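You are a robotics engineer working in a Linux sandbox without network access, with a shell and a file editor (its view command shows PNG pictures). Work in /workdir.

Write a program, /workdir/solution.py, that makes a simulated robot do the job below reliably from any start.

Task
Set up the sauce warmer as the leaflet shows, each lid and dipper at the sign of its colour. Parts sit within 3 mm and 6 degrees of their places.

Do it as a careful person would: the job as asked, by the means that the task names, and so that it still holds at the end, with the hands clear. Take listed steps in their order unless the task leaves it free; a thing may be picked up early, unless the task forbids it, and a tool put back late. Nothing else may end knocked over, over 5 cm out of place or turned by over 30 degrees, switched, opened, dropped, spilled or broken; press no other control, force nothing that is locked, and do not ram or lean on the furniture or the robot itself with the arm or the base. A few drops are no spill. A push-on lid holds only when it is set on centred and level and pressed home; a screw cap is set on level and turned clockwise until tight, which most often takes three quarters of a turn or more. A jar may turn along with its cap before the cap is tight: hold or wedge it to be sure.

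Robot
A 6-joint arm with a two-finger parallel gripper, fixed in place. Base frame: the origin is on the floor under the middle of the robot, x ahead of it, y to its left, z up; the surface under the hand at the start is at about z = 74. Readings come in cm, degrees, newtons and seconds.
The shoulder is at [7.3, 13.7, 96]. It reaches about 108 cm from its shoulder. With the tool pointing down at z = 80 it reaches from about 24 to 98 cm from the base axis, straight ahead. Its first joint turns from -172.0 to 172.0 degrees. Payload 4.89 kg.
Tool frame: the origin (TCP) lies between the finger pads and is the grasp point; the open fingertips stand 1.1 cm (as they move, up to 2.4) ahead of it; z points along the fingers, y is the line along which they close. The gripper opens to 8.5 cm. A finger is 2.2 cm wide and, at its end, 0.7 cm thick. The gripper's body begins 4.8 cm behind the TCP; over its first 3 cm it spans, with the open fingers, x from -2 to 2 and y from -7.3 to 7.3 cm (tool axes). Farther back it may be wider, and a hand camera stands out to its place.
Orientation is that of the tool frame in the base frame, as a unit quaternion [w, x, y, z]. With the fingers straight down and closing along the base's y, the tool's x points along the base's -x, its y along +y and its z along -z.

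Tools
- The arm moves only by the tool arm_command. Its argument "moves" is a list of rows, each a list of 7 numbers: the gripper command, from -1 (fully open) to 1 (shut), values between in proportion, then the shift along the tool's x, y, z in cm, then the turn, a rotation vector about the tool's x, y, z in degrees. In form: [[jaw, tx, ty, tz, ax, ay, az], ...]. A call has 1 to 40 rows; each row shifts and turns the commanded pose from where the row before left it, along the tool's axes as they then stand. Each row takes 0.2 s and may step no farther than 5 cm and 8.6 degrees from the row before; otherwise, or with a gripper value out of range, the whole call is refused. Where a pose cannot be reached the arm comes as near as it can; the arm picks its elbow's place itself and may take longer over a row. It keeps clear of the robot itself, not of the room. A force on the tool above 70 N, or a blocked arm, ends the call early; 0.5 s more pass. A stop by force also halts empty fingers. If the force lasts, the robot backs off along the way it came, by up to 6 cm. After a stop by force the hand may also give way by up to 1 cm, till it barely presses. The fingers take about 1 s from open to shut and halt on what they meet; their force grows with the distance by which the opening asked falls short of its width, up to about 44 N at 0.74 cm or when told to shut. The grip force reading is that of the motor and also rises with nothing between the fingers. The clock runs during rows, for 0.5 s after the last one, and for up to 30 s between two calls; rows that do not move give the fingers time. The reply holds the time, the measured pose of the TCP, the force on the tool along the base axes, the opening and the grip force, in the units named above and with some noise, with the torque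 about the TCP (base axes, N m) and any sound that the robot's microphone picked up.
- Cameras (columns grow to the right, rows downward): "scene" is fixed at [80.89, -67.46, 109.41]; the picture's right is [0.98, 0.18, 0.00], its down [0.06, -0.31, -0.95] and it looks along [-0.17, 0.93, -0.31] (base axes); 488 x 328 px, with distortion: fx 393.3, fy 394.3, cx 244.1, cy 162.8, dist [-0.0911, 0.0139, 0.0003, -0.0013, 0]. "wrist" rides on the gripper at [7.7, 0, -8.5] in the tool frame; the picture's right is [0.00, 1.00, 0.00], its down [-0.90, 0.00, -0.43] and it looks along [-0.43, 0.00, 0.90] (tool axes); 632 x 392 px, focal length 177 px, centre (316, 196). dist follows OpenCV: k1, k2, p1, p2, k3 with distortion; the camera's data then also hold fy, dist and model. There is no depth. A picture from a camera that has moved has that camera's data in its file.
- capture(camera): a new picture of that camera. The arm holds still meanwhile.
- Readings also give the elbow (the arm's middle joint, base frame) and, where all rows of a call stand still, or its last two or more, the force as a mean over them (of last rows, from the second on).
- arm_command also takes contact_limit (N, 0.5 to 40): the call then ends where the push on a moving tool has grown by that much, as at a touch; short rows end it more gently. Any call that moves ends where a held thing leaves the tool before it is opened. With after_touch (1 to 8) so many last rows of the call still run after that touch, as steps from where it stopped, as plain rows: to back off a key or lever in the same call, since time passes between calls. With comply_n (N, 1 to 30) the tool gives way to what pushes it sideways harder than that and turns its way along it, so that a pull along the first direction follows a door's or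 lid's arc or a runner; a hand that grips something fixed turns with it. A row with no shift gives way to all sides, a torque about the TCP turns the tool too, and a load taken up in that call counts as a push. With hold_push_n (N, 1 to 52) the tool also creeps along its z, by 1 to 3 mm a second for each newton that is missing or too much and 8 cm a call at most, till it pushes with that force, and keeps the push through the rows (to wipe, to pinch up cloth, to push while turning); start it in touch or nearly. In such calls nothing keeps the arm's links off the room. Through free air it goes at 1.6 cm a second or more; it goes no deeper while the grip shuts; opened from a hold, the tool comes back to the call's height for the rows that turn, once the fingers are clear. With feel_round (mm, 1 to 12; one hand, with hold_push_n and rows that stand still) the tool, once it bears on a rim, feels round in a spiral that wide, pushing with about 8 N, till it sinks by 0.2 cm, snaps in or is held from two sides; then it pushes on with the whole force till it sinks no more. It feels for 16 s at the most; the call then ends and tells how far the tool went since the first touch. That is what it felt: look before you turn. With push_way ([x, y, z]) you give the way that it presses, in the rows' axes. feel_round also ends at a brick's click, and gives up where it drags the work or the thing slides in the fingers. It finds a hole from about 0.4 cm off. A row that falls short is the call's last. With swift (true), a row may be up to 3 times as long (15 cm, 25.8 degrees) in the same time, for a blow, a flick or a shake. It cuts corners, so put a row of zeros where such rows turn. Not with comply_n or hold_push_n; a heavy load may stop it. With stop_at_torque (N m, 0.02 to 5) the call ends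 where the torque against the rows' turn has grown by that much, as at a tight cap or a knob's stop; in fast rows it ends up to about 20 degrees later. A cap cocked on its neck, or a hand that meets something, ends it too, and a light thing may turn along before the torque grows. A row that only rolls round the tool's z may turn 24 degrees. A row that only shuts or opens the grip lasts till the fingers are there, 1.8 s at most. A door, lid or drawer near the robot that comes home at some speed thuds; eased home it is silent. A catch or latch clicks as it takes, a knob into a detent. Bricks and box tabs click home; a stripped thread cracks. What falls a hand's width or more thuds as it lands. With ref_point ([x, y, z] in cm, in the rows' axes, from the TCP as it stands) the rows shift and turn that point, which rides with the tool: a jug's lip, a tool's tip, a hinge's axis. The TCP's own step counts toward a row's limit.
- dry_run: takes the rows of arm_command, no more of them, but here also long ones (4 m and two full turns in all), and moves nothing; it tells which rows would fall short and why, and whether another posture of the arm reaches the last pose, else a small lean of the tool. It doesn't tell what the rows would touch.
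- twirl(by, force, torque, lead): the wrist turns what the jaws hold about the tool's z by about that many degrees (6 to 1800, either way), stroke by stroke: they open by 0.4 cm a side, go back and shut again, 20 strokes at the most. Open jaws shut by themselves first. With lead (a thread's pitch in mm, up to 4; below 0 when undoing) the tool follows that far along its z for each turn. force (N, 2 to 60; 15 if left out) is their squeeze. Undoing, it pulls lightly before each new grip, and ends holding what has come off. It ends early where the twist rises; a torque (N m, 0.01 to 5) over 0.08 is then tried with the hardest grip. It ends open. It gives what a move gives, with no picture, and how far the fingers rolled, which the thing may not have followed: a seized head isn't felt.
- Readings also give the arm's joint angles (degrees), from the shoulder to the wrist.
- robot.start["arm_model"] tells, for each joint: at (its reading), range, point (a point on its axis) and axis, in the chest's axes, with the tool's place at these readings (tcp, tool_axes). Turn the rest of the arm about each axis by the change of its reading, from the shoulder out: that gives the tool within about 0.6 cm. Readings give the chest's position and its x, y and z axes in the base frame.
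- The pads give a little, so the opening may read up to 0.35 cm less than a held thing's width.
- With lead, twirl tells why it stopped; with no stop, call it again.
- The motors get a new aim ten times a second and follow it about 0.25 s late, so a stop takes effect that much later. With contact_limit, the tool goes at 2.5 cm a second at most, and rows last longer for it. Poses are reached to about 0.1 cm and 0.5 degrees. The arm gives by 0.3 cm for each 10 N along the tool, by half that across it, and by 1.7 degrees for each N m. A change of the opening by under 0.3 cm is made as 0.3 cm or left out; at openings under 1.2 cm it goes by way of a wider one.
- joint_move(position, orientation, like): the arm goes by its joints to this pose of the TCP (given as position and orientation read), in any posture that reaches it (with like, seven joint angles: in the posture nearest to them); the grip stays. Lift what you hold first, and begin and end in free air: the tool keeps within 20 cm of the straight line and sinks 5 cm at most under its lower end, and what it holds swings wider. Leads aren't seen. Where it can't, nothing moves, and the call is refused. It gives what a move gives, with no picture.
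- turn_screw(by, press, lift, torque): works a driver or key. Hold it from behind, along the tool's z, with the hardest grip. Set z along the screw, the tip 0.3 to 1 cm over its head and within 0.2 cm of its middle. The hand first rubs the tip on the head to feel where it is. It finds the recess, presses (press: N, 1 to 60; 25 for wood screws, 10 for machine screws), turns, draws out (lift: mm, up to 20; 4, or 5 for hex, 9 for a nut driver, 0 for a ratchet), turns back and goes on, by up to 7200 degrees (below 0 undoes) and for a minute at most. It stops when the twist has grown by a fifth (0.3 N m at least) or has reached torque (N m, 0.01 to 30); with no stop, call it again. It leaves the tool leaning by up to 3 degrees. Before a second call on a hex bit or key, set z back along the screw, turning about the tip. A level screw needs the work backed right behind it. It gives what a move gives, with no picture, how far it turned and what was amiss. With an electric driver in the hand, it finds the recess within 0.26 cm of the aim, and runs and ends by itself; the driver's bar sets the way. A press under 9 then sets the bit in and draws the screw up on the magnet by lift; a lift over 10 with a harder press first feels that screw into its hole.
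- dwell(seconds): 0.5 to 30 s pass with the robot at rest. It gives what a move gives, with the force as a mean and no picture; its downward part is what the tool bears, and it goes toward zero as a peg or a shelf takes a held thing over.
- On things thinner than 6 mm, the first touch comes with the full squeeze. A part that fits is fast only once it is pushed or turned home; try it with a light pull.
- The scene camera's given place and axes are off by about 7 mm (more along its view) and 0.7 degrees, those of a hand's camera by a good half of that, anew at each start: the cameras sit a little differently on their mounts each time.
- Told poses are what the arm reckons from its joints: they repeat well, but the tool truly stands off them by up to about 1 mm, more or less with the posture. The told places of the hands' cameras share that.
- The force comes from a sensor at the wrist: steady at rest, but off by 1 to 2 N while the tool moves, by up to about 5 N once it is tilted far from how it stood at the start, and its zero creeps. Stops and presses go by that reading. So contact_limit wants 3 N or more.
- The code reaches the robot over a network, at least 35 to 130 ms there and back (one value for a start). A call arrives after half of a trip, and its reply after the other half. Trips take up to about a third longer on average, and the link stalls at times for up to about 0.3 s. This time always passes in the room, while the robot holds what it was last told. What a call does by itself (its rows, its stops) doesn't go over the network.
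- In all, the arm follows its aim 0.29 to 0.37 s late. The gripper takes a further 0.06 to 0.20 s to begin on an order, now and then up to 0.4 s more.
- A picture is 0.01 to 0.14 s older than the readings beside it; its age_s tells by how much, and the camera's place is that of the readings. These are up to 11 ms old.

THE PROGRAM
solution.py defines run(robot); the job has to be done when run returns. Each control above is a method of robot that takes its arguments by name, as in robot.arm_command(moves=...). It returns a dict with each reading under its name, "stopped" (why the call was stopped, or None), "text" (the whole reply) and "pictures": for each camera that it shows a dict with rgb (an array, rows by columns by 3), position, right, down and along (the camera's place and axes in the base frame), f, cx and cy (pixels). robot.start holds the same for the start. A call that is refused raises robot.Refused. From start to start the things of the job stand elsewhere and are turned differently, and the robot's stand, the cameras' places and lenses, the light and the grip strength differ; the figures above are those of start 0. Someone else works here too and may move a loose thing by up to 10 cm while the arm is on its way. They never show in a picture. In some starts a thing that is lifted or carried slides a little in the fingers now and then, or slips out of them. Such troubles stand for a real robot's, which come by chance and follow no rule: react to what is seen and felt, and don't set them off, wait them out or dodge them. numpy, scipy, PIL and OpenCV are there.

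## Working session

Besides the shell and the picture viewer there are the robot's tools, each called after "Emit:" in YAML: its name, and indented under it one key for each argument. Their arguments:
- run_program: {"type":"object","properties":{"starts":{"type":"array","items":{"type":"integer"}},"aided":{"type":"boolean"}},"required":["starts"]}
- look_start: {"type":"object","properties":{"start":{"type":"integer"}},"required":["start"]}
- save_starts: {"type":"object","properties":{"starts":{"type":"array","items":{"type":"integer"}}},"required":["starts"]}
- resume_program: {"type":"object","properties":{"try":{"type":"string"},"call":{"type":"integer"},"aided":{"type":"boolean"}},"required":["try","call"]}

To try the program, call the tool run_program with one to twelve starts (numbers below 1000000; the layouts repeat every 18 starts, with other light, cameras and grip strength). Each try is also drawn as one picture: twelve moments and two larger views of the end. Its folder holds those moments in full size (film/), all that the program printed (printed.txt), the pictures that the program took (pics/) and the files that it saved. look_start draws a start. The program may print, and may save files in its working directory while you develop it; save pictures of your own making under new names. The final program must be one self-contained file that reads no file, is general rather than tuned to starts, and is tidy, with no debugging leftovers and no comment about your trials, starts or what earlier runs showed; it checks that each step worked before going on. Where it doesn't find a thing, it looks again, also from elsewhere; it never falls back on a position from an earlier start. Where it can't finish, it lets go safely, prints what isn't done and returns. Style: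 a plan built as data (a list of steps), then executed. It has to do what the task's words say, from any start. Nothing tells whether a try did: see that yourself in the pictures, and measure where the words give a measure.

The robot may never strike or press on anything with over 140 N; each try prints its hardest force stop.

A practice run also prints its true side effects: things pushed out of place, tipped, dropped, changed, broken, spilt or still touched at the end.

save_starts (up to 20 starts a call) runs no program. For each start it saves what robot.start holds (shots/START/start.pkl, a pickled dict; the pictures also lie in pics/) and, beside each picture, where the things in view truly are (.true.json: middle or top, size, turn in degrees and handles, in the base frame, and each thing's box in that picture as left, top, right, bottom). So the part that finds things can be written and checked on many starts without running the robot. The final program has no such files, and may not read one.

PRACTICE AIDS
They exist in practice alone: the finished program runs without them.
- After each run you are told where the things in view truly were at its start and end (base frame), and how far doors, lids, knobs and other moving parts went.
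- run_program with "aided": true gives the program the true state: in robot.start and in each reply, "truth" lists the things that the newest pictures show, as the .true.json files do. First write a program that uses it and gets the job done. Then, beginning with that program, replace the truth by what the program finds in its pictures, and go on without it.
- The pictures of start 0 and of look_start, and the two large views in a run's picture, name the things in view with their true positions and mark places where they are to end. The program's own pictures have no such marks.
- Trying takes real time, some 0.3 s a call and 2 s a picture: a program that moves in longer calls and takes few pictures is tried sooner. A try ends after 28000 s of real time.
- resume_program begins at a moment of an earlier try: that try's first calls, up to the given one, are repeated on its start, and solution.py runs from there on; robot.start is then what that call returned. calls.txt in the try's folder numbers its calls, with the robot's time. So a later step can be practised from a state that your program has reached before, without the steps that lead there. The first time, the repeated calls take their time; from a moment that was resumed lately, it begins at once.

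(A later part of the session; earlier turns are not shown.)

```bash
cd /workdir; ls; cat build.sh; diff -rq src src_bak_064
```

```text
__pycache__
ba.py
boards.pkl
build.sh
dev.py
e056.txt
e1.py
e2.py
e3.py
e4.py
e5.py
ed.py
explib.py
fitshape.py
fs2.py
fs3.py
fs4.py
head.py
lg.sh
lint.py
maxtrouble.txt
mm.py
mont.py
mont2.py
ortho.py
pic.py
pics
plot.py
runs
shots
show.py
solution.py
solution_056.py
src
src_bak_025
src_bak_030
src_bak_031
src_bak_033
src_bak_036
src_bak_038
src_bak_039pre
src_bak_040
src_bak_043
src_bak_044
src_bak_051
src_bak_054
src_bak_056
src_bak_063
src_bak_064
st.py
start0
sv
t1.py
t10.py
t11.py
t12.py
t13.py
t14.py
t15.py
t16.py
t17.py
t18.py
t19.py
t2.py
t20.py
t21.py
t22.py
t23.py
t24.py
t25.py
t26.py
t27.py
t3.py
t30.py
t31.py
t32.py
t33.py
t34.py
t35.py
t36.py
t37.py
t38.py
t39.py
t4.py
t40.py
t41.py
t42.py
t43.py
t44.py
t45.py
t46.py
t47.py
t48.py
t49.py
t5.py
t50.py
t51.py
t52.py
t53.py
t54.py
t55.py
t56.py
t57.py
t58.py
t59.py
t6.py
t60.py
t61.py
t62.py
t63.py
t64.py
t65.py
t66.py
t67.py
t68.py
t69.py
t7.py
t70.py
t71.py
t72.py
t73.py
t74.py
t75.py
t76.py
t77.py
t78.py
t79.py
t8.py
t80.py
t81.py
t82.py
t83.py
t84.py
t85.py
t86.py
t87.py
t88.py
t89.py
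t9.py
t90.py
t91.py
t92.py
t93.py
up.py
v
y_exp_lid.py
y_exp_plate.py
#!/bin/bash
# build.sh [extra files]: concatenates src/[a-s]_*.py and the extras into solution.py
cd /workdir; cat src/[a-s]_*.py "$@" > solution.py; python3 -m py_compile solution.py && wc -l solution.py
python3 /workdir/lint.py
```

```bash
cd /workdir && ./build.sh && cp solution.py solution_065.py; grep -n -i -E "debug|truth|pickle|open\(|start [0-9]|run [0-9]{3}|trial|earlier run" solution.py | head -20; sed -n 1,40p solution.py; tail -90 solution.py
```

```text
2374 solution.py
long lines: []
"""Sets up the sauce warmer as its leaflet shows.

Every part is found by fitting a model of its edges to pictures of the hand camera. A grasp is
chosen that is clear of all other things both where the part lies and where it goes. The part is
looked at again in the hand, lowered into its seat by touch, and checked there.

Units are cm, degrees and newtons. A pose is a 4 x 4 matrix, in the robot's base frame unless
its name or comment says otherwise.
"""
import collections
import contextlib
import dataclasses
import functools
import itertools
from dataclasses import dataclass

import cv2
import numpy as np
from scipy import ndimage
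from scipy.spatial.transform import Rotation


# ---------------------------------------------------------------------------------- geometry

X, Y, Z = np.eye(3)


def shift(*offset):
    pose = np.eye(4)
    pose[:3, 3] = np.ravel(offset)
    return pose


def spin(vector):
    """The turn about a vector by its length in degrees."""
    pose = np.eye(4)
    pose[:3, :3] = cv2.Rodrigues(np.radians(np.asarray(vector, float)))[0]
    return pose


                            if self.is_at(thing, turned)), None)

    def recover(self, trouble):
        """Gets rid of a bad hold, and finds again what is no longer where it was."""
        world, load = self.world, self.world.load
        for thing in getattr(trouble, "things", []):
            thing.lost = True
        if load and not self.holds():
            self.release()
            load.lost = True
            if load.kind.heavy:
                self.find(self.scout.base)
            self.find(load)
            self.inspect()
        elif load and isinstance(trouble, BadHold) and not world.grasp.wedging:
            self.put_aside()
        for thing in world.things * 2:
            if thing.lost:
                self.find(thing)

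    def build(self):
        """Does the steps in their order, going back to any whose part has left its place."""
        attempts, step, trouble = collections.Counter(), self.plan[0], None
        while self.undone() and attempts[step] < ATTEMPTS:
            try:
                self.recover(trouble)
                trouble = None
                if self.undone():
                    step = step if self.world.load else self.undone()[0]
                    self.attempt(step)
                if not self.undone():
                    self.inspect()
            except Trouble as error:
                print(f"{step.name}: {error}")
                trouble = error
            attempts[step] += trouble.weight if trouble else 1

    def withdraw(self):
        """Leaves what is still in the hand on the board, and takes the hand up and clear."""
        with contextlib.suppress(Trouble):
            if self.world.load and self.holds():
                self.put_aside()
        if not self.world.load or not self.holds():
            self.arm.set_opening(FULL_OPENING)
        rise = max(self.world.board[2, 3] + 30 - self.arm.pose[2, 3], 0)
        self.arm.glide((self.world.above(self.arm.pose, self.arm.pose[2, 3] + rise), 3))


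# -------------------------------------------------------------------------------------- plan

@dataclass(frozen=True, eq=False)
class Step:
    """One part to put in its place, given in the frame of the warmer's base."""
    name: str
    kind: str
    place: np.ndarray
    onto: tuple = ()        # the steps whose parts carry this one; without any, the base does
    over: tuple = ()        # other steps whose parts it covers


def make_plan():
    """The leaflet's steps. Seen from the signs, its colours run yellow, green, red."""
    places = (("left", -PITCH, "yellow"), ("middle", 0, "green"), ("right", PITCH, "red"))
    plate_top = DECK + PANEL_HEIGHT + PLATE_THICKNESS
    pot_top = plate_top + RIM_THICKNESS
    return [
        *(Step(f"{side} candle", "candle", shift(x, CANDLE_Y, DECK)) for side, x, _ in places),
        Step("left panel", "panel", shift(-PANEL_X, CANDLE_Y, DECK)),
        Step("right panel", "panel", shift(PANEL_X, CANDLE_Y, DECK)),
        Step("top plate", "plate", shift(0, CANDLE_Y, DECK + PANEL_HEIGHT), ("left panel", "right panel"),
             tuple(f"{side} candle" for side, _, _ in places)),
        *(Step(f"{side} pot", "pot", shift(x, CANDLE_Y, pot_top - POT_HEIGHT), ("top plate",))
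          for side, x, _ in places),
        *(Step(f"{colour} lid", f"{colour} lid", shift(x, CANDLE_Y, pot_top - LID_PLUG), (f"{side} pot",))
          for side, x, colour in places),
        *(Step(f"{colour} dipper", f"{colour} dipper", shift(x, DIPPER_Y, DECK)) for _, x, colour in places),
        *(Step(f"{colour} sign", f"{colour} sign", shift(x, SIGN_Y, DECK)) for _, x, colour in places)]


def run(robot):
    plan = make_plan()
    worker = Worker(robot, plan)
    try:
        worker.scout.find_all(collections.Counter(step.kind for step in plan))
        worker.build()
    except (Trouble, robot.Refused) as error:
        print("giving up:", error)
    worker.withdraw()
    undone = [step.name for step in worker.undone()]
    print("not done: " + ", ".join(undone) if undone else "the warmer is set up")
```

Emit:
run_program:
  starts: [106,107,108,109,110,111,112,113,114,115,116,117]

```text
start 106: the program ran to its end; ended at 1399 s after 704 calls; force stops 0; side effects: none; picture: runs/065_start106/film.png
truly, at the start (base frame, cm): warmer base middle [38.5, 45.5, 77.0], turned 0.0 degrees; warming candle middle [42.2, 31.1, 76.1], turned 174.0 degrees; sauce pot middle [-5.3, 22.2, 77.6], turned -47.0 degrees; yellow knob lid middle [83.1, 38.7, 76.5], turned -134.0 degrees; yellow dipper middle [69.0, 55.0, 82.0], turned 76.0 degrees; yellow dhal sign middle [67.5, 26.5, 77.2], turned 0.0 degrees; warming candle middle [23.2, 28.4, 76.1], turned -18.0 degrees; sauce pot middle [-0.3, 39.0, 77.6], turned 0.0 degrees; green knob lid middle [79.5, 52.4, 76.6], turned 69.0 degrees; green dipper middle [67.5, 38.1, 82.0], turned 0.0 degrees; green chutney sign middle [67.5, 32.0, 77.2], turned 0.0 degrees; warming candle middle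 [41.7, 20.5, 75.7], turned -137.0 degrees; sauce pot middle [1.1, 50.9, 77.6], turned -86.0 degrees; red knob lid middle [82.1, 22.1, 76.6], turned 159.0 degrees; red dipper middle [63.6, 45.9, 82.0], turned -140.0 degrees; red sambal sign middle [58.5, 26.5, 77.2], turned 0.0 degrees
truly, at the end (base frame, cm): warmer base middle [38.4, 45.5, 77.0], turned 0.0 degrees; warming candle middle [29.5, 44.5, 77.9], turned -111.0 degrees; sauce pot middle [47.6, 44.5, 83.0], turned -112.0 degrees; yellow knob lid middle [29.4, 44.5, 86.6], turned -120.0 degrees; yellow dipper middle [29.4, 52.0, 83.8], turned 1.0 degrees; yellow dhal sign middle [29.4, 37.7, 79.0], turned 0.0 degrees; warming candle middle [38.5, 44.4, 77.9], turned -18.0 degrees; sauce pot middle [38.6, 44.4, 83.0], turned -8.0 degrees; green knob lid middle [38.6, 44.4, 86.6], turned 83.0 degrees; green dipper middle [38.4, 52.1, 83.8], turned 0.0 degrees; green chutney sign middle [38.5, 37.7, 79.0], turned 0.0 degrees; warming candle middle [47.5, 44.5, 77.9], turned -80.0 degrees; sauce pot middle [29.4, 44.5, 83.0], turned -115.0 degrees; red knob lid middle [47.5, 44.5, 86.6], turned -171.0 degrees; red dipper middle [47.5, 52.0, 83.8], turned 0.0 degrees; red sambal sign middle [47.4, 37.7, 79.0], turned 0.0 degrees
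left candle: it slipped out of the fingers
left panel: it does not go into its seat
left panel: the fingers did not close on it as they should
middle pot: the arm was stopped on its way: stopped in row 7: the held thing left the tool; the commanded pose is now the measured one
the warmer is set up

start 107: the program ran to its end; ended at 1057 s after 506 calls; force stops 0; side effects: none; picture: runs/065_start107/film.png
truly, at the start (base frame, cm): warmer base middle [59.2, 30.0, 77.0], turned -56.0 degrees; warming candle middle [36.7, 24.4, 76.1], turned 12.0 degrees; sauce pot middle [13.1, 47.6, 77.6], turned 145.0 degrees; yellow knob lid middle [88.4, -1.8, 76.3], turned 174.0 degrees; yellow dipper middle [93.6, 28.9, 75.1], turned 125.0 degrees; yellow dhal sign middle [66.5, -0.7, 77.2], turned -45.0 degrees; warming candle middle [41.2, 18.6, 76.1], turned -161.0 degrees; sauce pot middle [25.2, 63.8, 77.2], turned -20.0 degrees; green knob lid middle [95.1, 13.8, 76.4], turned -171.0 degrees; green dipper middle [72.5, 6.9, 82.0], turned 18.0 degrees; green chutney sign middle [70.4, 3.2, 77.2], turned -45.0 degrees; warming candle middle [47.6, 12.8, 76.1], turned -146.0 degrees; sauce pot middle [35.2, 73.1, 77.3], turned -9.0 degrees; red knob lid middle [77.1, -10.5, 76.6], turned 124.0 degrees; red dipper middle [79.8, 14.3, 82.0], turned 65.0 degrees; red sambal sign middle [60.1, 5.7, 77.2], turned -45.0 degrees
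truly, at the end (base frame, cm): warmer base middle [59.2, 30.0, 77.0], turned -56.0 degrees; sauce pot middle [53.3, 37.0, 83.0], turned 114.0 degrees; yellow knob lid middle [53.3, 37.0, 86.6], turned -138.0 degrees; yellow dipper middle [59.6, 41.2, 83.8], turned -56.0 degrees; yellow dhal sign middle [47.7, 33.2, 79.0], turned 124.0 degrees; sauce pot middle [58.4, 29.6, 83.0], turned -63.0 degrees; green knob lid middle [58.4, 29.6, 86.6], turned -150.0 degrees; green dipper middle [64.6, 33.7, 83.8], turned -56.0 degrees; green chutney sign middle [52.7, 25.7, 79.0], turned -56.0 degrees; sauce pot middle [63.5, 22.1, 83.0], turned -55.0 degrees; red knob lid middle [63.5, 22.1, 86.6], turned 143.0 degrees; red dipper middle [69.6, 26.2, 83.8], turned -55.0 degrees; red sambal sign middle [57.7, 18.2, 79.0], turned -56.0 degrees; end panel middle [66.2, 17.9, 81.4], turned -56.0 degrees; end panel middle [50.6, 41.1, 81.4], turned -56.0 degrees; pot rack middle [58.3, 29.6, 85.0], turned -56.0 degrees
yellow dipper: it has slid far in the fingers
the warmer is set up

start 108: the program ran to its end; ended at 1002 s after 469 calls; force stops 0; side effects: none; picture: runs/065_start108/film.png
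truly, at the start (base frame, cm): warmer base middle [50.9, 28.7, 77.0], turned 133.0 degrees; warming candle middle [40.5, 18.7, 76.1], turned -144.0 degrees; sauce pot middle [11.4, 48.7, 77.4], turned -52.0 degrees; yellow knob lid middle [82.7, -7.3, 76.3], turned -119.0 degrees; yellow dipper middle [92.0, 22.6, 75.9], turned -57.0 degrees; yellow dhal sign middle [62.8, -4.5, 77.2], turned -45.0 degrees; warming candle middle [56.8, -7.0, 75.7], turned -17.0 degrees; sauce pot middle [23.3, 52.1, 77.6], turned -45.0 degrees; green knob lid middle [91.2, 1.4, 76.3], turned 138.0 degrees; green dipper middle [70.9, 1.8, 82.0], turned -121.0 degrees; green chutney sign middle [66.7, -0.5, 77.2], turned -45.0 degrees; warming candle middle [42.3, 7.5, 75.7], turned 159.0 degrees; sauce pot middle [28.1, 61.9, 77.6], turned -147.0 degrees; red knob lid middle [72.8, -17.4, 76.3], turned 79.0 degrees; red dipper middle [77.2, 8.2, 82.0], turned 53.0 degrees; red sambal sign middle [56.4, 1.9, 77.2], turned -45.0 degrees
truly, at the end (base frame, cm): warmer base middle [50.9, 28.7, 77.0], turned 133.0 degrees; sauce pot middle [45.6, 36.0, 83.0], turned -95.0 degrees; yellow knob lid middle [57.6, 22.7, 86.6], turned -92.0 degrees; yellow dipper middle [52.3, 17.5, 83.8], turned 133.0 degrees; yellow dhal sign middle [62.7, 27.4, 79.0], turned 133.0 degrees; warming candle middle [51.7, 29.4, 77.9], turned 41.0 degrees; sauce pot middle [57.7, 22.7, 83.0], turned -64.0 degrees; green knob lid middle [51.6, 29.4, 86.6], turned 134.0 degrees; green dipper middle [46.1, 24.2, 83.8], turned 133.0 degrees; green chutney sign middle [56.6, 34.0, 79.0], turned -47.0 degrees; warming candle middle [45.6, 35.9, 77.9], turned -172.0 degrees; sauce pot middle [51.6, 29.4,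 83.0], turned 170.0 degrees; red knob lid middle [45.6, 36.0, 86.6], turned 137.0 degrees; red dipper middle [40.0, 30.8, 83.8], turned 132.0 degrees; red sambal sign middle [50.5, 40.6, 79.0], turned -47.0 degrees; end panel middle [61.1, 19.1, 81.4], turned -47.0 degrees
the warmer is set up

start 109: the program ran to its end; ended at 978 s after 481 calls; force stops 0; side effects: none; picture: runs/065_start109/film.png
truly, at the start (base frame, cm): warmer base middle [45.5, -23.5, 77.0], turned -90.0 degrees; warming candle middle [32.9, -21.4, 76.1], turned 179.0 degrees; sauce pot middle [27.0, 17.4, 77.6], turned 14.0 degrees; yellow knob lid middle [39.9, -65.7, 76.6], turned 138.0 degrees; yellow dipper middle [64.0, -53.0, 75.9], turned -90.0 degrees; yellow dhal sign middle [26.5, -52.5, 77.2], turned -90.0 degrees; warming candle middle [20.5, -7.5, 75.7], turned -27.0 degrees; sauce pot middle [38.4, 19.7, 77.6], turned -81.0 degrees; green knob lid middle [52.8, -65.7, 76.6], turned 45.0 degrees; green dipper middle [38.7, -49.5, 82.0], turned -7.0 degrees; green chutney sign middle [32.0, -52.5, 77.2], turned -90.0 degrees; warming candle middle [22.7, -35.2, 76.1], turned -115.0 degrees; sauce pot middle [54.9, 22.3, 77.2], turned 48.0 degrees; red knob lid middle [26.3, -68.9, 76.3], turned -72.0 degrees; red dipper middle [45.4, -52.5, 82.0], turned -90.0 degrees; red sambal sign middle [26.5, -43.5, 77.2], turned -90.0 degrees
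truly, at the end (base frame, cm): warmer base middle [45.5, -23.5, 77.0], turned -90.0 degrees; warming candle middle [44.5, -14.5, 77.9], turned -136.0 degrees; sauce pot middle [44.5, -32.4, 83.0], turned -47.0 degrees; yellow knob lid middle [44.6, -14.5, 86.6], turned 167.0 degrees; yellow dipper middle [52.0, -14.4, 83.8], turned -90.0 degrees; yellow dhal sign middle [37.7, -14.5, 79.0], turned 90.0 degrees; warming candle middle [44.5, -32.5, 77.9], turned 14.0 degrees; sauce pot middle [44.6, -14.6, 83.0], turned -126.0 degrees; green knob lid middle [44.6, -23.5, 86.6], turned 60.0 degrees; green dipper middle [52.0, -23.4, 83.8], turned -90.0 degrees; green chutney sign middle [37.7, -23.5, 79.0], turned -90.0 degrees; warming candle middle [44.5, -23.5, 77.9], turned -69.0 degrees; sauce pot middle [44.6, -23.6, 83.0], turned -21.0 degrees; red knob lid middle [44.6, -32.4, 86.6], turned -42.0 degrees; red dipper middle [52.1, -32.6, 83.8], turned -90.0 degrees; red sambal sign middle [37.7, -32.5, 79.0], turned 90.0 degrees
the warmer is set up

start 110: the program ran to its end; ended at 791 s after 426 calls; force stops 0; side effects: none; picture: runs/065_start110/film.png
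truly, at the start (base frame, cm): warmer base middle [61.6, 30.1, 77.0], turned -55.0 degrees; warming candle middle [44.1, 26.1, 76.1], turned -144.0 degrees; sauce pot middle [17.0, 44.3, 77.6], turned 23.0 degrees; yellow knob lid middle [85.8, -2.3, 76.6], turned -45.0 degrees; yellow dipper middle [89.4, 13.2, 82.0], turned 146.0 degrees; yellow dhal sign middle [70.0, -4.2, 77.2], turned -45.0 degrees; warming candle middle [46.1, 11.5, 75.7], turned 106.0 degrees; sauce pot middle [23.2, 55.0, 77.2], turned -45.0 degrees; green knob lid middle [97.2, 3.1, 76.6], turned -104.0 degrees; green dipper middle [79.8, 2.6, 82.0], turned -151.0 degrees; green chutney sign middle [73.9, -0.4, 77.2], turned -45.0 degrees; warming candle middle [65.6, -8.3, 75.7], turned 162.0 degrees; sauce pot middle [42.2, 62.6, 77.6], turned -166.0 degrees; red knob lid middle [79.3, -15.6, 76.6], turned 62.0 degrees; red dipper middle [80.2, 10.8, 82.0], turned -137.0 degrees; red sambal sign middle [63.6, 2.1, 77.2], turned -45.0 degrees
truly, at the end (base frame, cm): warmer base middle [61.6, 30.1, 77.0], turned -55.0 degrees; sauce pot middle [55.7, 36.8, 83.0], turned -46.0 degrees; yellow knob lid middle [55.7, 36.8, 86.6], turned -10.0 degrees; yellow dipper middle [62.0, 41.2, 83.8], turned -55.0 degrees; yellow dhal sign middle [50.1, 33.1, 79.0], turned -55.0 degrees; sauce pot middle [66.0, 22.2, 83.0], turned -112.0 degrees; green knob lid middle [60.8, 29.6, 86.6], turned -99.0 degrees; green dipper middle [67.1, 33.9, 83.8], turned -55.0 degrees; green chutney sign middle [55.2, 25.7, 79.0], turned -55.0 degrees; sauce pot middle [60.8, 29.6, 83.0], turned 159.0 degrees; red knob lid middle [66.0, 22.2, 86.6], turned 97.0 degrees; red dipper middle [72.2, 26.4, 83.8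], turned -54.0 degrees; red sambal sign middle [60.3, 18.3, 79.0], turned -55.0 degrees; end panel middle [52.8, 41.0, 81.4], turned -55.0 degrees; end panel middle [68.8, 18.1, 81.4], turned -55.0 degrees; pot rack middle [60.8, 29.5, 85.0], turned -55.0 degrees
the warmer is set up

start 111: the program ran to its end; ended at 1166 s after 585 calls; force stops 0; side effects: none; picture: runs/065_start111/film.png
truly, at the start (base frame, cm): warmer base middle [62.9, 29.7, 77.0], turned -45.0 degrees; warming candle middle [47.5, 24.5, 76.1], turned 165.0 degrees; sauce pot middle [22.8, 44.4, 77.6], turned -45.0 degrees; yellow knob lid middle [87.5, -4.7, 76.6], turned -100.0 degrees; yellow dipper middle [92.9, 29.3, 75.9], turned -47.0 degrees; yellow dhal sign middle [70.0, -4.2, 77.2], turned -45.0 degrees; warming candle middle [42.4, 17.4, 76.1], turned -125.0 degrees; sauce pot middle [29.0, 53.9, 77.6], turned 128.0 degrees; green knob lid middle [101.2, 4.1, 76.3], turned 77.0 degrees; green dipper middle [74.4, 5.4, 82.0], turned -39.0 degrees; green chutney sign middle [73.9, -0.4, 77.2], turned -45.0 degrees; warming candle middle [61.6, 10.0, 76.1], turned 19.0 degrees; sauce pot middle [44.1, 63.1, 77.6], turned -43.0 degrees; red knob lid middle [77.6, -10.5, 76.6], turned -45.0 degrees; red dipper middle [81.1, 7.7, 82.0], turned -45.0 degrees; red sambal sign middle [63.6, 2.1, 77.2], turned -45.0 degrees
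truly, at the end (base frame, cm): warmer base middle [62.9, 29.7, 77.0], turned -45.0 degrees; warming candle middle [55.9, 35.4, 77.9], turned 162.0 degrees; sauce pot middle [55.8, 35.4, 83.0], turned -63.0 degrees; yellow knob lid middle [55.8, 35.4, 86.6], turned -71.0 degrees; yellow dipper middle [61.2, 40.8, 83.8], turned -45.0 degrees; yellow dhal sign middle [51.1, 30.5, 79.0], turned -45.0 degrees; warming candle middle [68.7, 22.6, 77.9], turned -124.0 degrees; sauce pot middle [68.6, 22.6, 83.0], turned 83.0 degrees; green knob lid middle [62.2, 29.0, 86.6], turned 94.0 degrees; green dipper middle [67.6, 34.4, 83.8], turned -45.0 degrees; green chutney sign middle [57.4, 24.2, 79.0], turned -45.0 degrees; warming candle middle [62.3, 29.0, 77.9], turned 32.0 degrees; sauce pot middle [62.2, 29.0, 83.0], turned -69.0 degrees; red knob lid middle [68.6, 22.6, 86.6], turned -14.0 degrees; red dipper middle [74.0, 27.9, 83.8], turned -45.0 degrees; red sambal sign middle [63.8, 17.8, 79.0], turned -45.0 degrees
right pot: the fingers did not close on it as they should
red dipper: it has slid far in the fingers
the warmer is set up

start 112: the program ran to its end; ended at 816 s after 419 calls; force stops 0; side effects: none; picture: runs/065_start112/film.png
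truly, at the start (base frame, cm): warmer base middle [59.9, 23.3, 77.0], turned -44.0 degrees; warming candle middle [57.6, -6.4, 76.1], turned 130.0 degrees; sauce pot middle [19.6, 37.5, 77.6], turned -44.0 degrees; yellow knob lid middle [83.2, -8.4, 76.6], turned -44.0 degrees; yellow dipper middle [85.6, 11.4, 82.0], turned -133.0 degrees; yellow dhal sign middle [67.5, -10.6, 77.2], turned -44.0 degrees; warming candle middle [36.4, 19.8, 76.1], turned -24.0 degrees; sauce pot middle [27.6, 45.7, 77.6], turned -44.0 degrees; green knob lid middle [90.9, 5.7, 76.6], turned 55.0 degrees; green dipper middle [75.8, -4.4, 82.0], turned -165.0 degrees; green chutney sign middle [71.3, -6.6, 77.2], turned -44.0 degrees; warming candle middle [46.9, 18.1, 76.1], turned -141.0 degrees; sauce pot middle [36.9, 56.9, 77.6], turned 76.0 degrees; red knob lid middle [78.1, -22.4, 76.4], turned 149.0 degrees; red dipper middle [79.4, 4.1, 82.0], turned -65.0 degrees; red sambal sign middle [61.0, -4.3, 77.2], turned -44.0 degrees
truly, at the end (base frame, cm): warmer base middle [59.9, 23.3, 77.0], turned -44.0 degrees; warming candle middle [59.3, 22.6, 77.9], turned 160.0 degrees; sauce pot middle [52.8, 28.8, 83.0], turned -76.0 degrees; yellow knob lid middle [52.8, 28.8, 86.6], turned 2.0 degrees; yellow dipper middle [58.0, 34.2, 83.8], turned -44.0 degrees; yellow dhal sign middle [48.0, 24.0, 79.0], turned -44.0 degrees; warming candle middle [52.8, 28.8, 77.9], turned -24.0 degrees; sauce pot middle [65.7, 16.3, 83.0], turned -64.0 degrees; green knob lid middle [59.3, 22.7, 86.6], turned 70.0 degrees; green dipper middle [64.5, 28.0, 83.8], turned -45.0 degrees; green chutney sign middle [54.5, 17.7, 79.0], turned -44.0 degrees; warming candle middle [65.7, 16.3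, 77.9], turned -111.0 degrees; sauce pot middle [59.3, 22.6, 83.0], turned 33.0 degrees; red knob lid middle [65.7, 16.3, 86.6], turned 178.0 degrees; red dipper middle [71.0, 21.7, 83.8], turned -45.0 degrees; red sambal sign middle [60.9, 11.4, 79.0], turned -44.0 degrees
the warmer is set up

start 113: the program ran to its end; ended at 825 s after 442 calls; force stops 0; side effects: none; picture: runs/065_start113/film.png
truly, at the start (base frame, cm): warmer base middle [57.4, 21.2, 77.0], turned -46.0 degrees; warming candle middle [58.0, 1.1, 76.1], turned 6.0 degrees; sauce pot middle [10.2, 39.1, 77.2], turned 64.0 degrees; yellow knob lid middle [77.7, -14.3, 76.6], turned -112.0 degrees; yellow dipper middle [84.5, 8.2, 82.0], turned 47.0 degrees; yellow dhal sign middle [64.1, -12.8, 77.2], turned -46.0 degrees; warming candle middle [42.5, 16.5, 76.1], turned -145.0 degrees; sauce pot middle [26.1, 41.9, 77.6], turned 131.0 degrees; green knob lid middle [93.4, -3.8, 76.6], turned 12.0 degrees; green dipper middle [72.4, -4.7, 82.0], turned -46.0 degrees; green chutney sign middle [68.0, -9.0, 77.2], turned -46.0 degrees; warming candle middle [30.4, 13.8, 75.8], turned 105.0 degrees; sauce pot middle [30.4, 54.4, 77.6], turned 127.0 degrees; red knob lid middle [67.9, -22.5, 76.6], turned 174.0 degrees; red dipper middle [79.6, -0.6, 82.0], turned -34.0 degrees; red sambal sign middle [57.8, -6.4, 77.2], turned -46.0 degrees
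truly, at the end (base frame, cm): warmer base middle [57.5, 21.2, 77.0], turned -46.0 degrees; sauce pot middle [62.9, 14.1, 83.0], turned 3.0 degrees; yellow knob lid middle [50.5, 27.0, 86.6], turned -67.0 degrees; yellow dipper middle [55.9, 32.3, 83.8], turned -45.0 degrees; yellow dhal sign middle [45.6, 22.2, 79.0], turned -46.0 degrees; sauce pot middle [50.5, 27.0, 83.0], turned 101.0 degrees; green knob lid middle [56.7, 20.5, 86.6], turned 26.0 degrees; green dipper middle [62.1, 25.8, 83.8], turned -46.0 degrees; green chutney sign middle [51.9, 15.8, 79.0], turned -46.0 degrees; sauce pot middle [56.8, 20.5, 83.0], turned 81.0 degrees; red knob lid middle [63.0, 14.1, 86.6], turned -156.0 degrees; red dipper middle [68.5, 19.3, 83.8], turned -46.0 degrees; red sambal sign middle [58.2, 9.3, 79.0], turned -46.0 degrees; end panel middle [47.0, 30.6, 81.4], turned -46.0 degrees; end panel middle [66.5, 10.5, 81.4], turned -46.0 degrees; pot rack middle [56.7, 20.6, 85.0], turned -46.0 degrees
left pot: the fingers did not close on it as they should
the warmer is set up

start 114: the program ran to its end; ended at 846 s after 443 calls; force stops 0; side effects: none; picture: runs/065_start114/film.png
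truly, at the start (base frame, cm): warmer base middle [58.2, 12.1, 77.0], turned -45.0 degrees; warming candle middle [36.5, 3.9, 76.1], turned 75.0 degrees; sauce pot middle [13.8, 25.8, 77.6], turned 147.0 degrees; yellow knob lid middle [81.0, -19.9, 76.6], turned -45.0 degrees; yellow dipper middle [87.3, -3.3, 82.0], turned 131.0 degrees; yellow dhal sign middle [65.3, -21.9, 77.2], turned -45.0 degrees; warming candle middle [46.9, -4.7, 76.1], turned 26.0 degrees; sauce pot middle [22.7, 40.7, 77.3], turned -90.0 degrees; green knob lid middle [91.4, -11.5, 76.6], turned 32.0 degrees; green dipper middle [73.5, -13.6, 82.0], turned -45.0 degrees; green chutney sign middle [69.2, -18.0, 77.2], turned -45.0 degrees; warming candle middle [48.6, 3.7, 76.1], turned 151.0 degrees; sauce pot middle [34.5, 48.4, 77.6], turned -29.0 degrees; red knob lid middle [74.6, -36.1, 76.2], turned 165.0 degrees; red dipper middle [78.6, -8.5, 82.0], turned -45.0 degrees; red sambal sign middle [58.9, -15.5, 77.2], turned -45.0 degrees
truly, at the end (base frame, cm): warmer base middle [58.2, 12.1, 77.0], turned -45.0 degrees; warming candle middle [57.5, 11.4, 77.9], turned 91.0 degrees; sauce pot middle [63.9, 5.0, 83.0], turned 99.0 degrees; yellow knob lid middle [51.1, 17.8, 86.6], turned -15.0 degrees; yellow dipper middle [56.4, 23.1, 83.8], turned -45.0 degrees; yellow dhal sign middle [46.3, 12.9, 79.0], turned 135.0 degrees; warming candle middle [51.1, 17.7, 77.9], turned 55.0 degrees; sauce pot middle [57.5, 11.4, 83.0], turned -155.0 degrees; green knob lid middle [57.5, 11.4, 86.6], turned 47.0 degrees; green dipper middle [62.8, 16.8, 83.8], turned -45.0 degrees; green chutney sign middle [52.7, 6.5, 79.0], turned -45.0 degrees; warming candle middle [63.9, 5.0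, 77.9], turned -163.0 degrees; sauce pot middle [51.1, 17.8, 83.0], turned -47.0 degrees; red knob lid middle [63.9, 5.0, 86.6], turned -165.0 degrees; red dipper middle [69.2, 10.5, 83.8], turned -45.0 degrees; red sambal sign middle [59.0, 0.2, 79.0], turned -45.0 degrees
the warmer is set up

start 115: the program ran to its end; ended at 842 s after 428 calls; force stops 0; side effects: none; picture: runs/065_start115/film.png
truly, at the start (base frame, cm): warmer base middle [56.3, 14.3, 77.0], turned -46.0 degrees; warming candle middle [34.0, 9.6, 76.1], turned 17.0 degrees; sauce pot middle [14.2, 30.5, 77.6], turned -70.0 degrees; yellow knob lid middle [81.9, -17.7, 76.6], turned 86.0 degrees; yellow dipper middle [83.3, -3.8, 82.0], turned -91.0 degrees; yellow dhal sign middle [62.7, -19.8, 77.2], turned -46.0 degrees; warming candle middle [38.4, -0.5, 76.1], turned -129.0 degrees; sauce pot middle [21.7, 40.8, 77.6], turned 22.0 degrees; green knob lid middle [94.0, -8.1, 76.3], turned -61.0 degrees; green dipper middle [68.6, -9.0, 82.0], turned -79.0 degrees; green chutney sign middle [66.7, -16.0, 77.2], turned -46.0 degrees; warming candle middle [49.1, -7.5, 76.1], turned 70.0 degrees; sauce pot middle [29.3, 51.8, 77.2], turned 163.0 degrees; red knob lid middle [69.0, -32.6, 76.6], turned -140.0 degrees; red dipper middle [74.1, -3.8, 82.0], turned -136.0 degrees; red sambal sign middle [56.5, -13.3, 77.2], turned -46.0 degrees
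truly, at the end (base frame, cm): warmer base middle [56.3, 14.3, 77.0], turned -46.0 degrees; warming candle middle [61.8, 7.0, 77.9], turned 17.0 degrees; sauce pot middle [61.9, 7.2, 83.0], turned -131.0 degrees; yellow knob lid middle [49.4, 20.1, 86.6], turned 114.0 degrees; yellow dipper middle [54.9, 25.3, 83.8], turned -46.0 degrees; yellow dhal sign middle [44.5, 15.4, 79.0], turned -46.0 degrees; warming candle middle [49.3, 20.1, 77.9], turned -98.0 degrees; sauce pot middle [49.4, 20.1, 83.0], turned 0.0 degrees; green knob lid middle [55.6, 13.5, 86.6], turned 30.0 degrees; green dipper middle [61.0, 18.8, 83.8], turned -46.0 degrees; green chutney sign middle [50.7, 8.8, 79.0], turned -46.0 degrees; warming candle middle [55.7, 13.5, 77.9], turned 101.0 degrees; sauce pot middle [55.6, 13.5, 83.0], turned 105.0 degrees; red knob lid middle [61.9, 7.2, 86.6], turned -111.0 degrees; red dipper middle [67.2, 12.3, 83.8], turned -46.0 degrees; red sambal sign middle [56.9, 2.4, 79.0], turned -46.0 degrees
the warmer is set up

start 116: the program ran to its end; ended at 1411 s after 715 calls; force stops 0; side effects: none; picture: runs/065_start116/film.png
truly, at the start (base frame, cm): warmer base middle [50.8, 26.3, 77.0], turned -45.0 degrees; warming candle middle [48.5, 6.2, 76.1], turned -160.0 degrees; sauce pot middle [10.5, 40.7, 77.6], turned -45.0 degrees; yellow knob lid middle [78.4, -10.1, 76.3], turned 175.0 degrees; yellow dipper middle [76.4, 11.0, 82.0], turned -45.0 degrees; yellow dhal sign middle [58.2, -7.5, 77.2], turned -45.0 degrees; warming candle middle [44.8, 12.9, 76.1], turned -80.0 degrees; sauce pot middle [19.3, 51.1, 77.6], turned -44.0 degrees; green knob lid middle [89.5, 5.1, 76.3], turned -63.0 degrees;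 green dipper middle [66.3, 0.8, 82.0], turned -45.0 degrees; green chutney sign middle [62.0, -3.6, 77.2], turned -45.0 degrees; warming candle middle [37.8, 21.1, 76.1], turned -49.0 degrees; sauce pot middle [25.2, 58.9, 77.6], turned -48.0 degrees; red knob lid middle [66.4, -16.8, 76.6], turned -122.0 degrees; red dipper middle [71.4, 5.9, 82.0], turned -45.0 degrees; red sambal sign middle [51.7, -1.2, 77.2], turned -45.0 degrees
truly, at the end (base frame, cm): warmer base middle [50.7, 26.3, 77.0], turned -45.0 degrees; warming candle middle [43.7, 32.0, 77.9], turned -145.0 degrees; sauce pot middle [10.5, 40.7, 77.6], turned -45.0 degrees; yellow knob lid middle [78.4, -10.1, 76.3], turned 175.0 degrees; yellow dipper middle [76.4, 11.0, 82.0], turned -45.0 degrees; yellow dhal sign middle [58.2, -7.5, 77.2], turned -45.0 degrees; warming candle middle [50.0, 25.6, 77.9], turned -65.0 degrees; sauce pot middle [19.3, 51.1, 77.6], turned -44.0 degrees; green knob lid middle [89.5, 5.1, 76.3], turned -63.0 degrees; green dipper middle [66.3, 0.8, 82.0], turned -45.0 degrees; green chutney sign middle [62.0, -3.6, 77.2], turned -45.0 degrees; warming candle middle [56.3, 19.3, 77.9], turned -19.0 degrees; sauce pot middle [25.2, 58.9, 77.6], turned -48.0 degrees; red knob lid middle [66.4, -16.8, 76.6], turned -122.0 degrees; red dipper middle [71.4, 5.9, 82.0], turned -45.0 degrees; red sambal sign middle [51.7, -1.2, 77.2], turned -45.0 degrees
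top plate: the arm was stopped on its way: stopped in row 23: the held thing left the tool; the commanded pose is now the measured one
top plate: no grasp is clear
top plate: no grasp is clear
top plate: no grasp is clear
top plate: no grasp is clear
top plate: no grasp is clear
top plate: no grasp is clear
top plate: no grasp is clear
top plate: no grasp is clear
top plate: no grasp is clear
top plate: no grasp is clear
top plate: no grasp is clear
top plate: no grasp is clear
top plate: no grasp is clear
top plate: no grasp is clear
top plate: no grasp is clear
top plate: no grasp is clear
top plate: no grasp is clear
top plate: no grasp is clear
top plate: no grasp is clear
top plate: no grasp is clear
top plate: no grasp is clear
top plate: no grasp is clear
top plate: no grasp is clear
not done: top plate, left pot, middle pot, right pot, yellow lid, green lid, red lid, yellow dipper, green dipper, red dipper, yellow sign, green sign, red sign

start 117: the program ran to its end; ended at 995 s after 488 calls; force stops 0; side effects: none; picture: runs/065_start117/film.png
truly, at the start (base frame, cm): warmer base middle [63.8, 27.9, 77.0], turned -45.0 degrees; warming candle middle [43.2, 16.4, 76.1], turned 130.0 degrees; sauce pot middle [17.3, 42.8, 77.6], turned -55.0 degrees; yellow knob lid middle [93.1, -2.8, 76.6], turned -92.0 degrees; yellow dipper middle [100.7, 20.9, 75.7], turned -42.0 degrees; yellow dhal sign middle [70.9, -6.0, 77.2], turned -45.0 degrees; warming candle middle [48.3, 22.3, 76.1], turned -48.0 degrees; sauce pot middle [31.8, 50.8, 77.6], turned -45.0 degrees; green knob lid middle [101.0, 8.1, 76.2], turned 101.0 degrees; green dipper middle [78.9, 0.5, 82.0], turned -17.0 degrees; green chutney sign middle [74.8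, -2.2, 77.2], turned -45.0 degrees; warming candle middle [66.1, -9.5, 75.7], turned -25.0 degrees; sauce pot middle [44.8, 63.2, 77.4], turned -78.0 degrees; red knob lid middle [81.5, -15.2, 76.6], turned 8.0 degrees; red dipper middle [83.8, 9.7, 82.0], turned 8.0 degrees; red sambal sign middle [64.5, 0.3, 77.2], turned -45.0 degrees
truly, at the end (base frame, cm): warmer base middle [63.8, 27.9, 77.0], turned -45.0 degrees; warming candle middle [63.1, 27.2, 77.9], turned 145.0 degrees; sauce pot middle [56.8, 33.6, 83.0], turned -81.0 degrees; yellow knob lid middle [56.8, 33.6, 86.6], turned -62.0 degrees; yellow dipper middle [62.1, 38.9, 83.8], turned -45.0 degrees; yellow dhal sign middle [51.9, 28.8, 79.0], turned 135.0 degrees; warming candle middle [56.7, 33.5, 77.9], turned -47.0 degrees; sauce pot middle [63.1, 27.3, 83.0], turned -79.0 degrees; green knob lid middle [63.1, 27.3, 86.6], turned 11.0 degrees; green dipper middle [68.5, 32.6, 83.8], turned -45.0 degrees; green chutney sign middle [58.3, 22.4, 79.0], turned -46.0 degrees; sauce pot middle [69.5, 20.9, 83.0], turned -117.0 degrees; red knob lid middle [69.5, 20.9, 86.6], turned 38.0 degrees; red dipper middle [74.8, 26.2, 83.8], turned -45.0 degrees; red sambal sign middle [64.6, 16.0, 79.0], turned -45.0 degrees; end panel middle [53.2, 37.1, 81.4], turned -45.0 degrees
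the warmer is set up
```

```bash
cd /workdir; ls runs/065_start116 runs/065_start116/pics | head -40; grep -n "held thing" runs/065_start116/calls.txt | head; wc -l runs/065_start116/calls.txt
```

```text
runs/065_start116:
calls.txt
film
film.png
pics
printed.txt
solution.py

runs/065_start116/pics:
000_scene.json
000_scene.png
000_wrist.json
000_wrist.png
003_wrist.json
003_wrist.png
007_wrist.json
007_wrist.png
010_wrist.json
010_wrist.png
016_wrist.json
016_wrist.png
020_wrist.json
020_wrist.png
023_wrist.json
023_wrist.png
027_wrist.json
027_wrist.png
030_wrist.json
030_wrist.png
034_wrist.json
034_wrist.png
037_wrist.json
037_wrist.png
041_wrist.json
041_wrist.png
045_wrist.json
045_wrist.png
049_wrist.json
049_wrist.png
052_wrist.json
715 runs/065_start116/calls.txt
```

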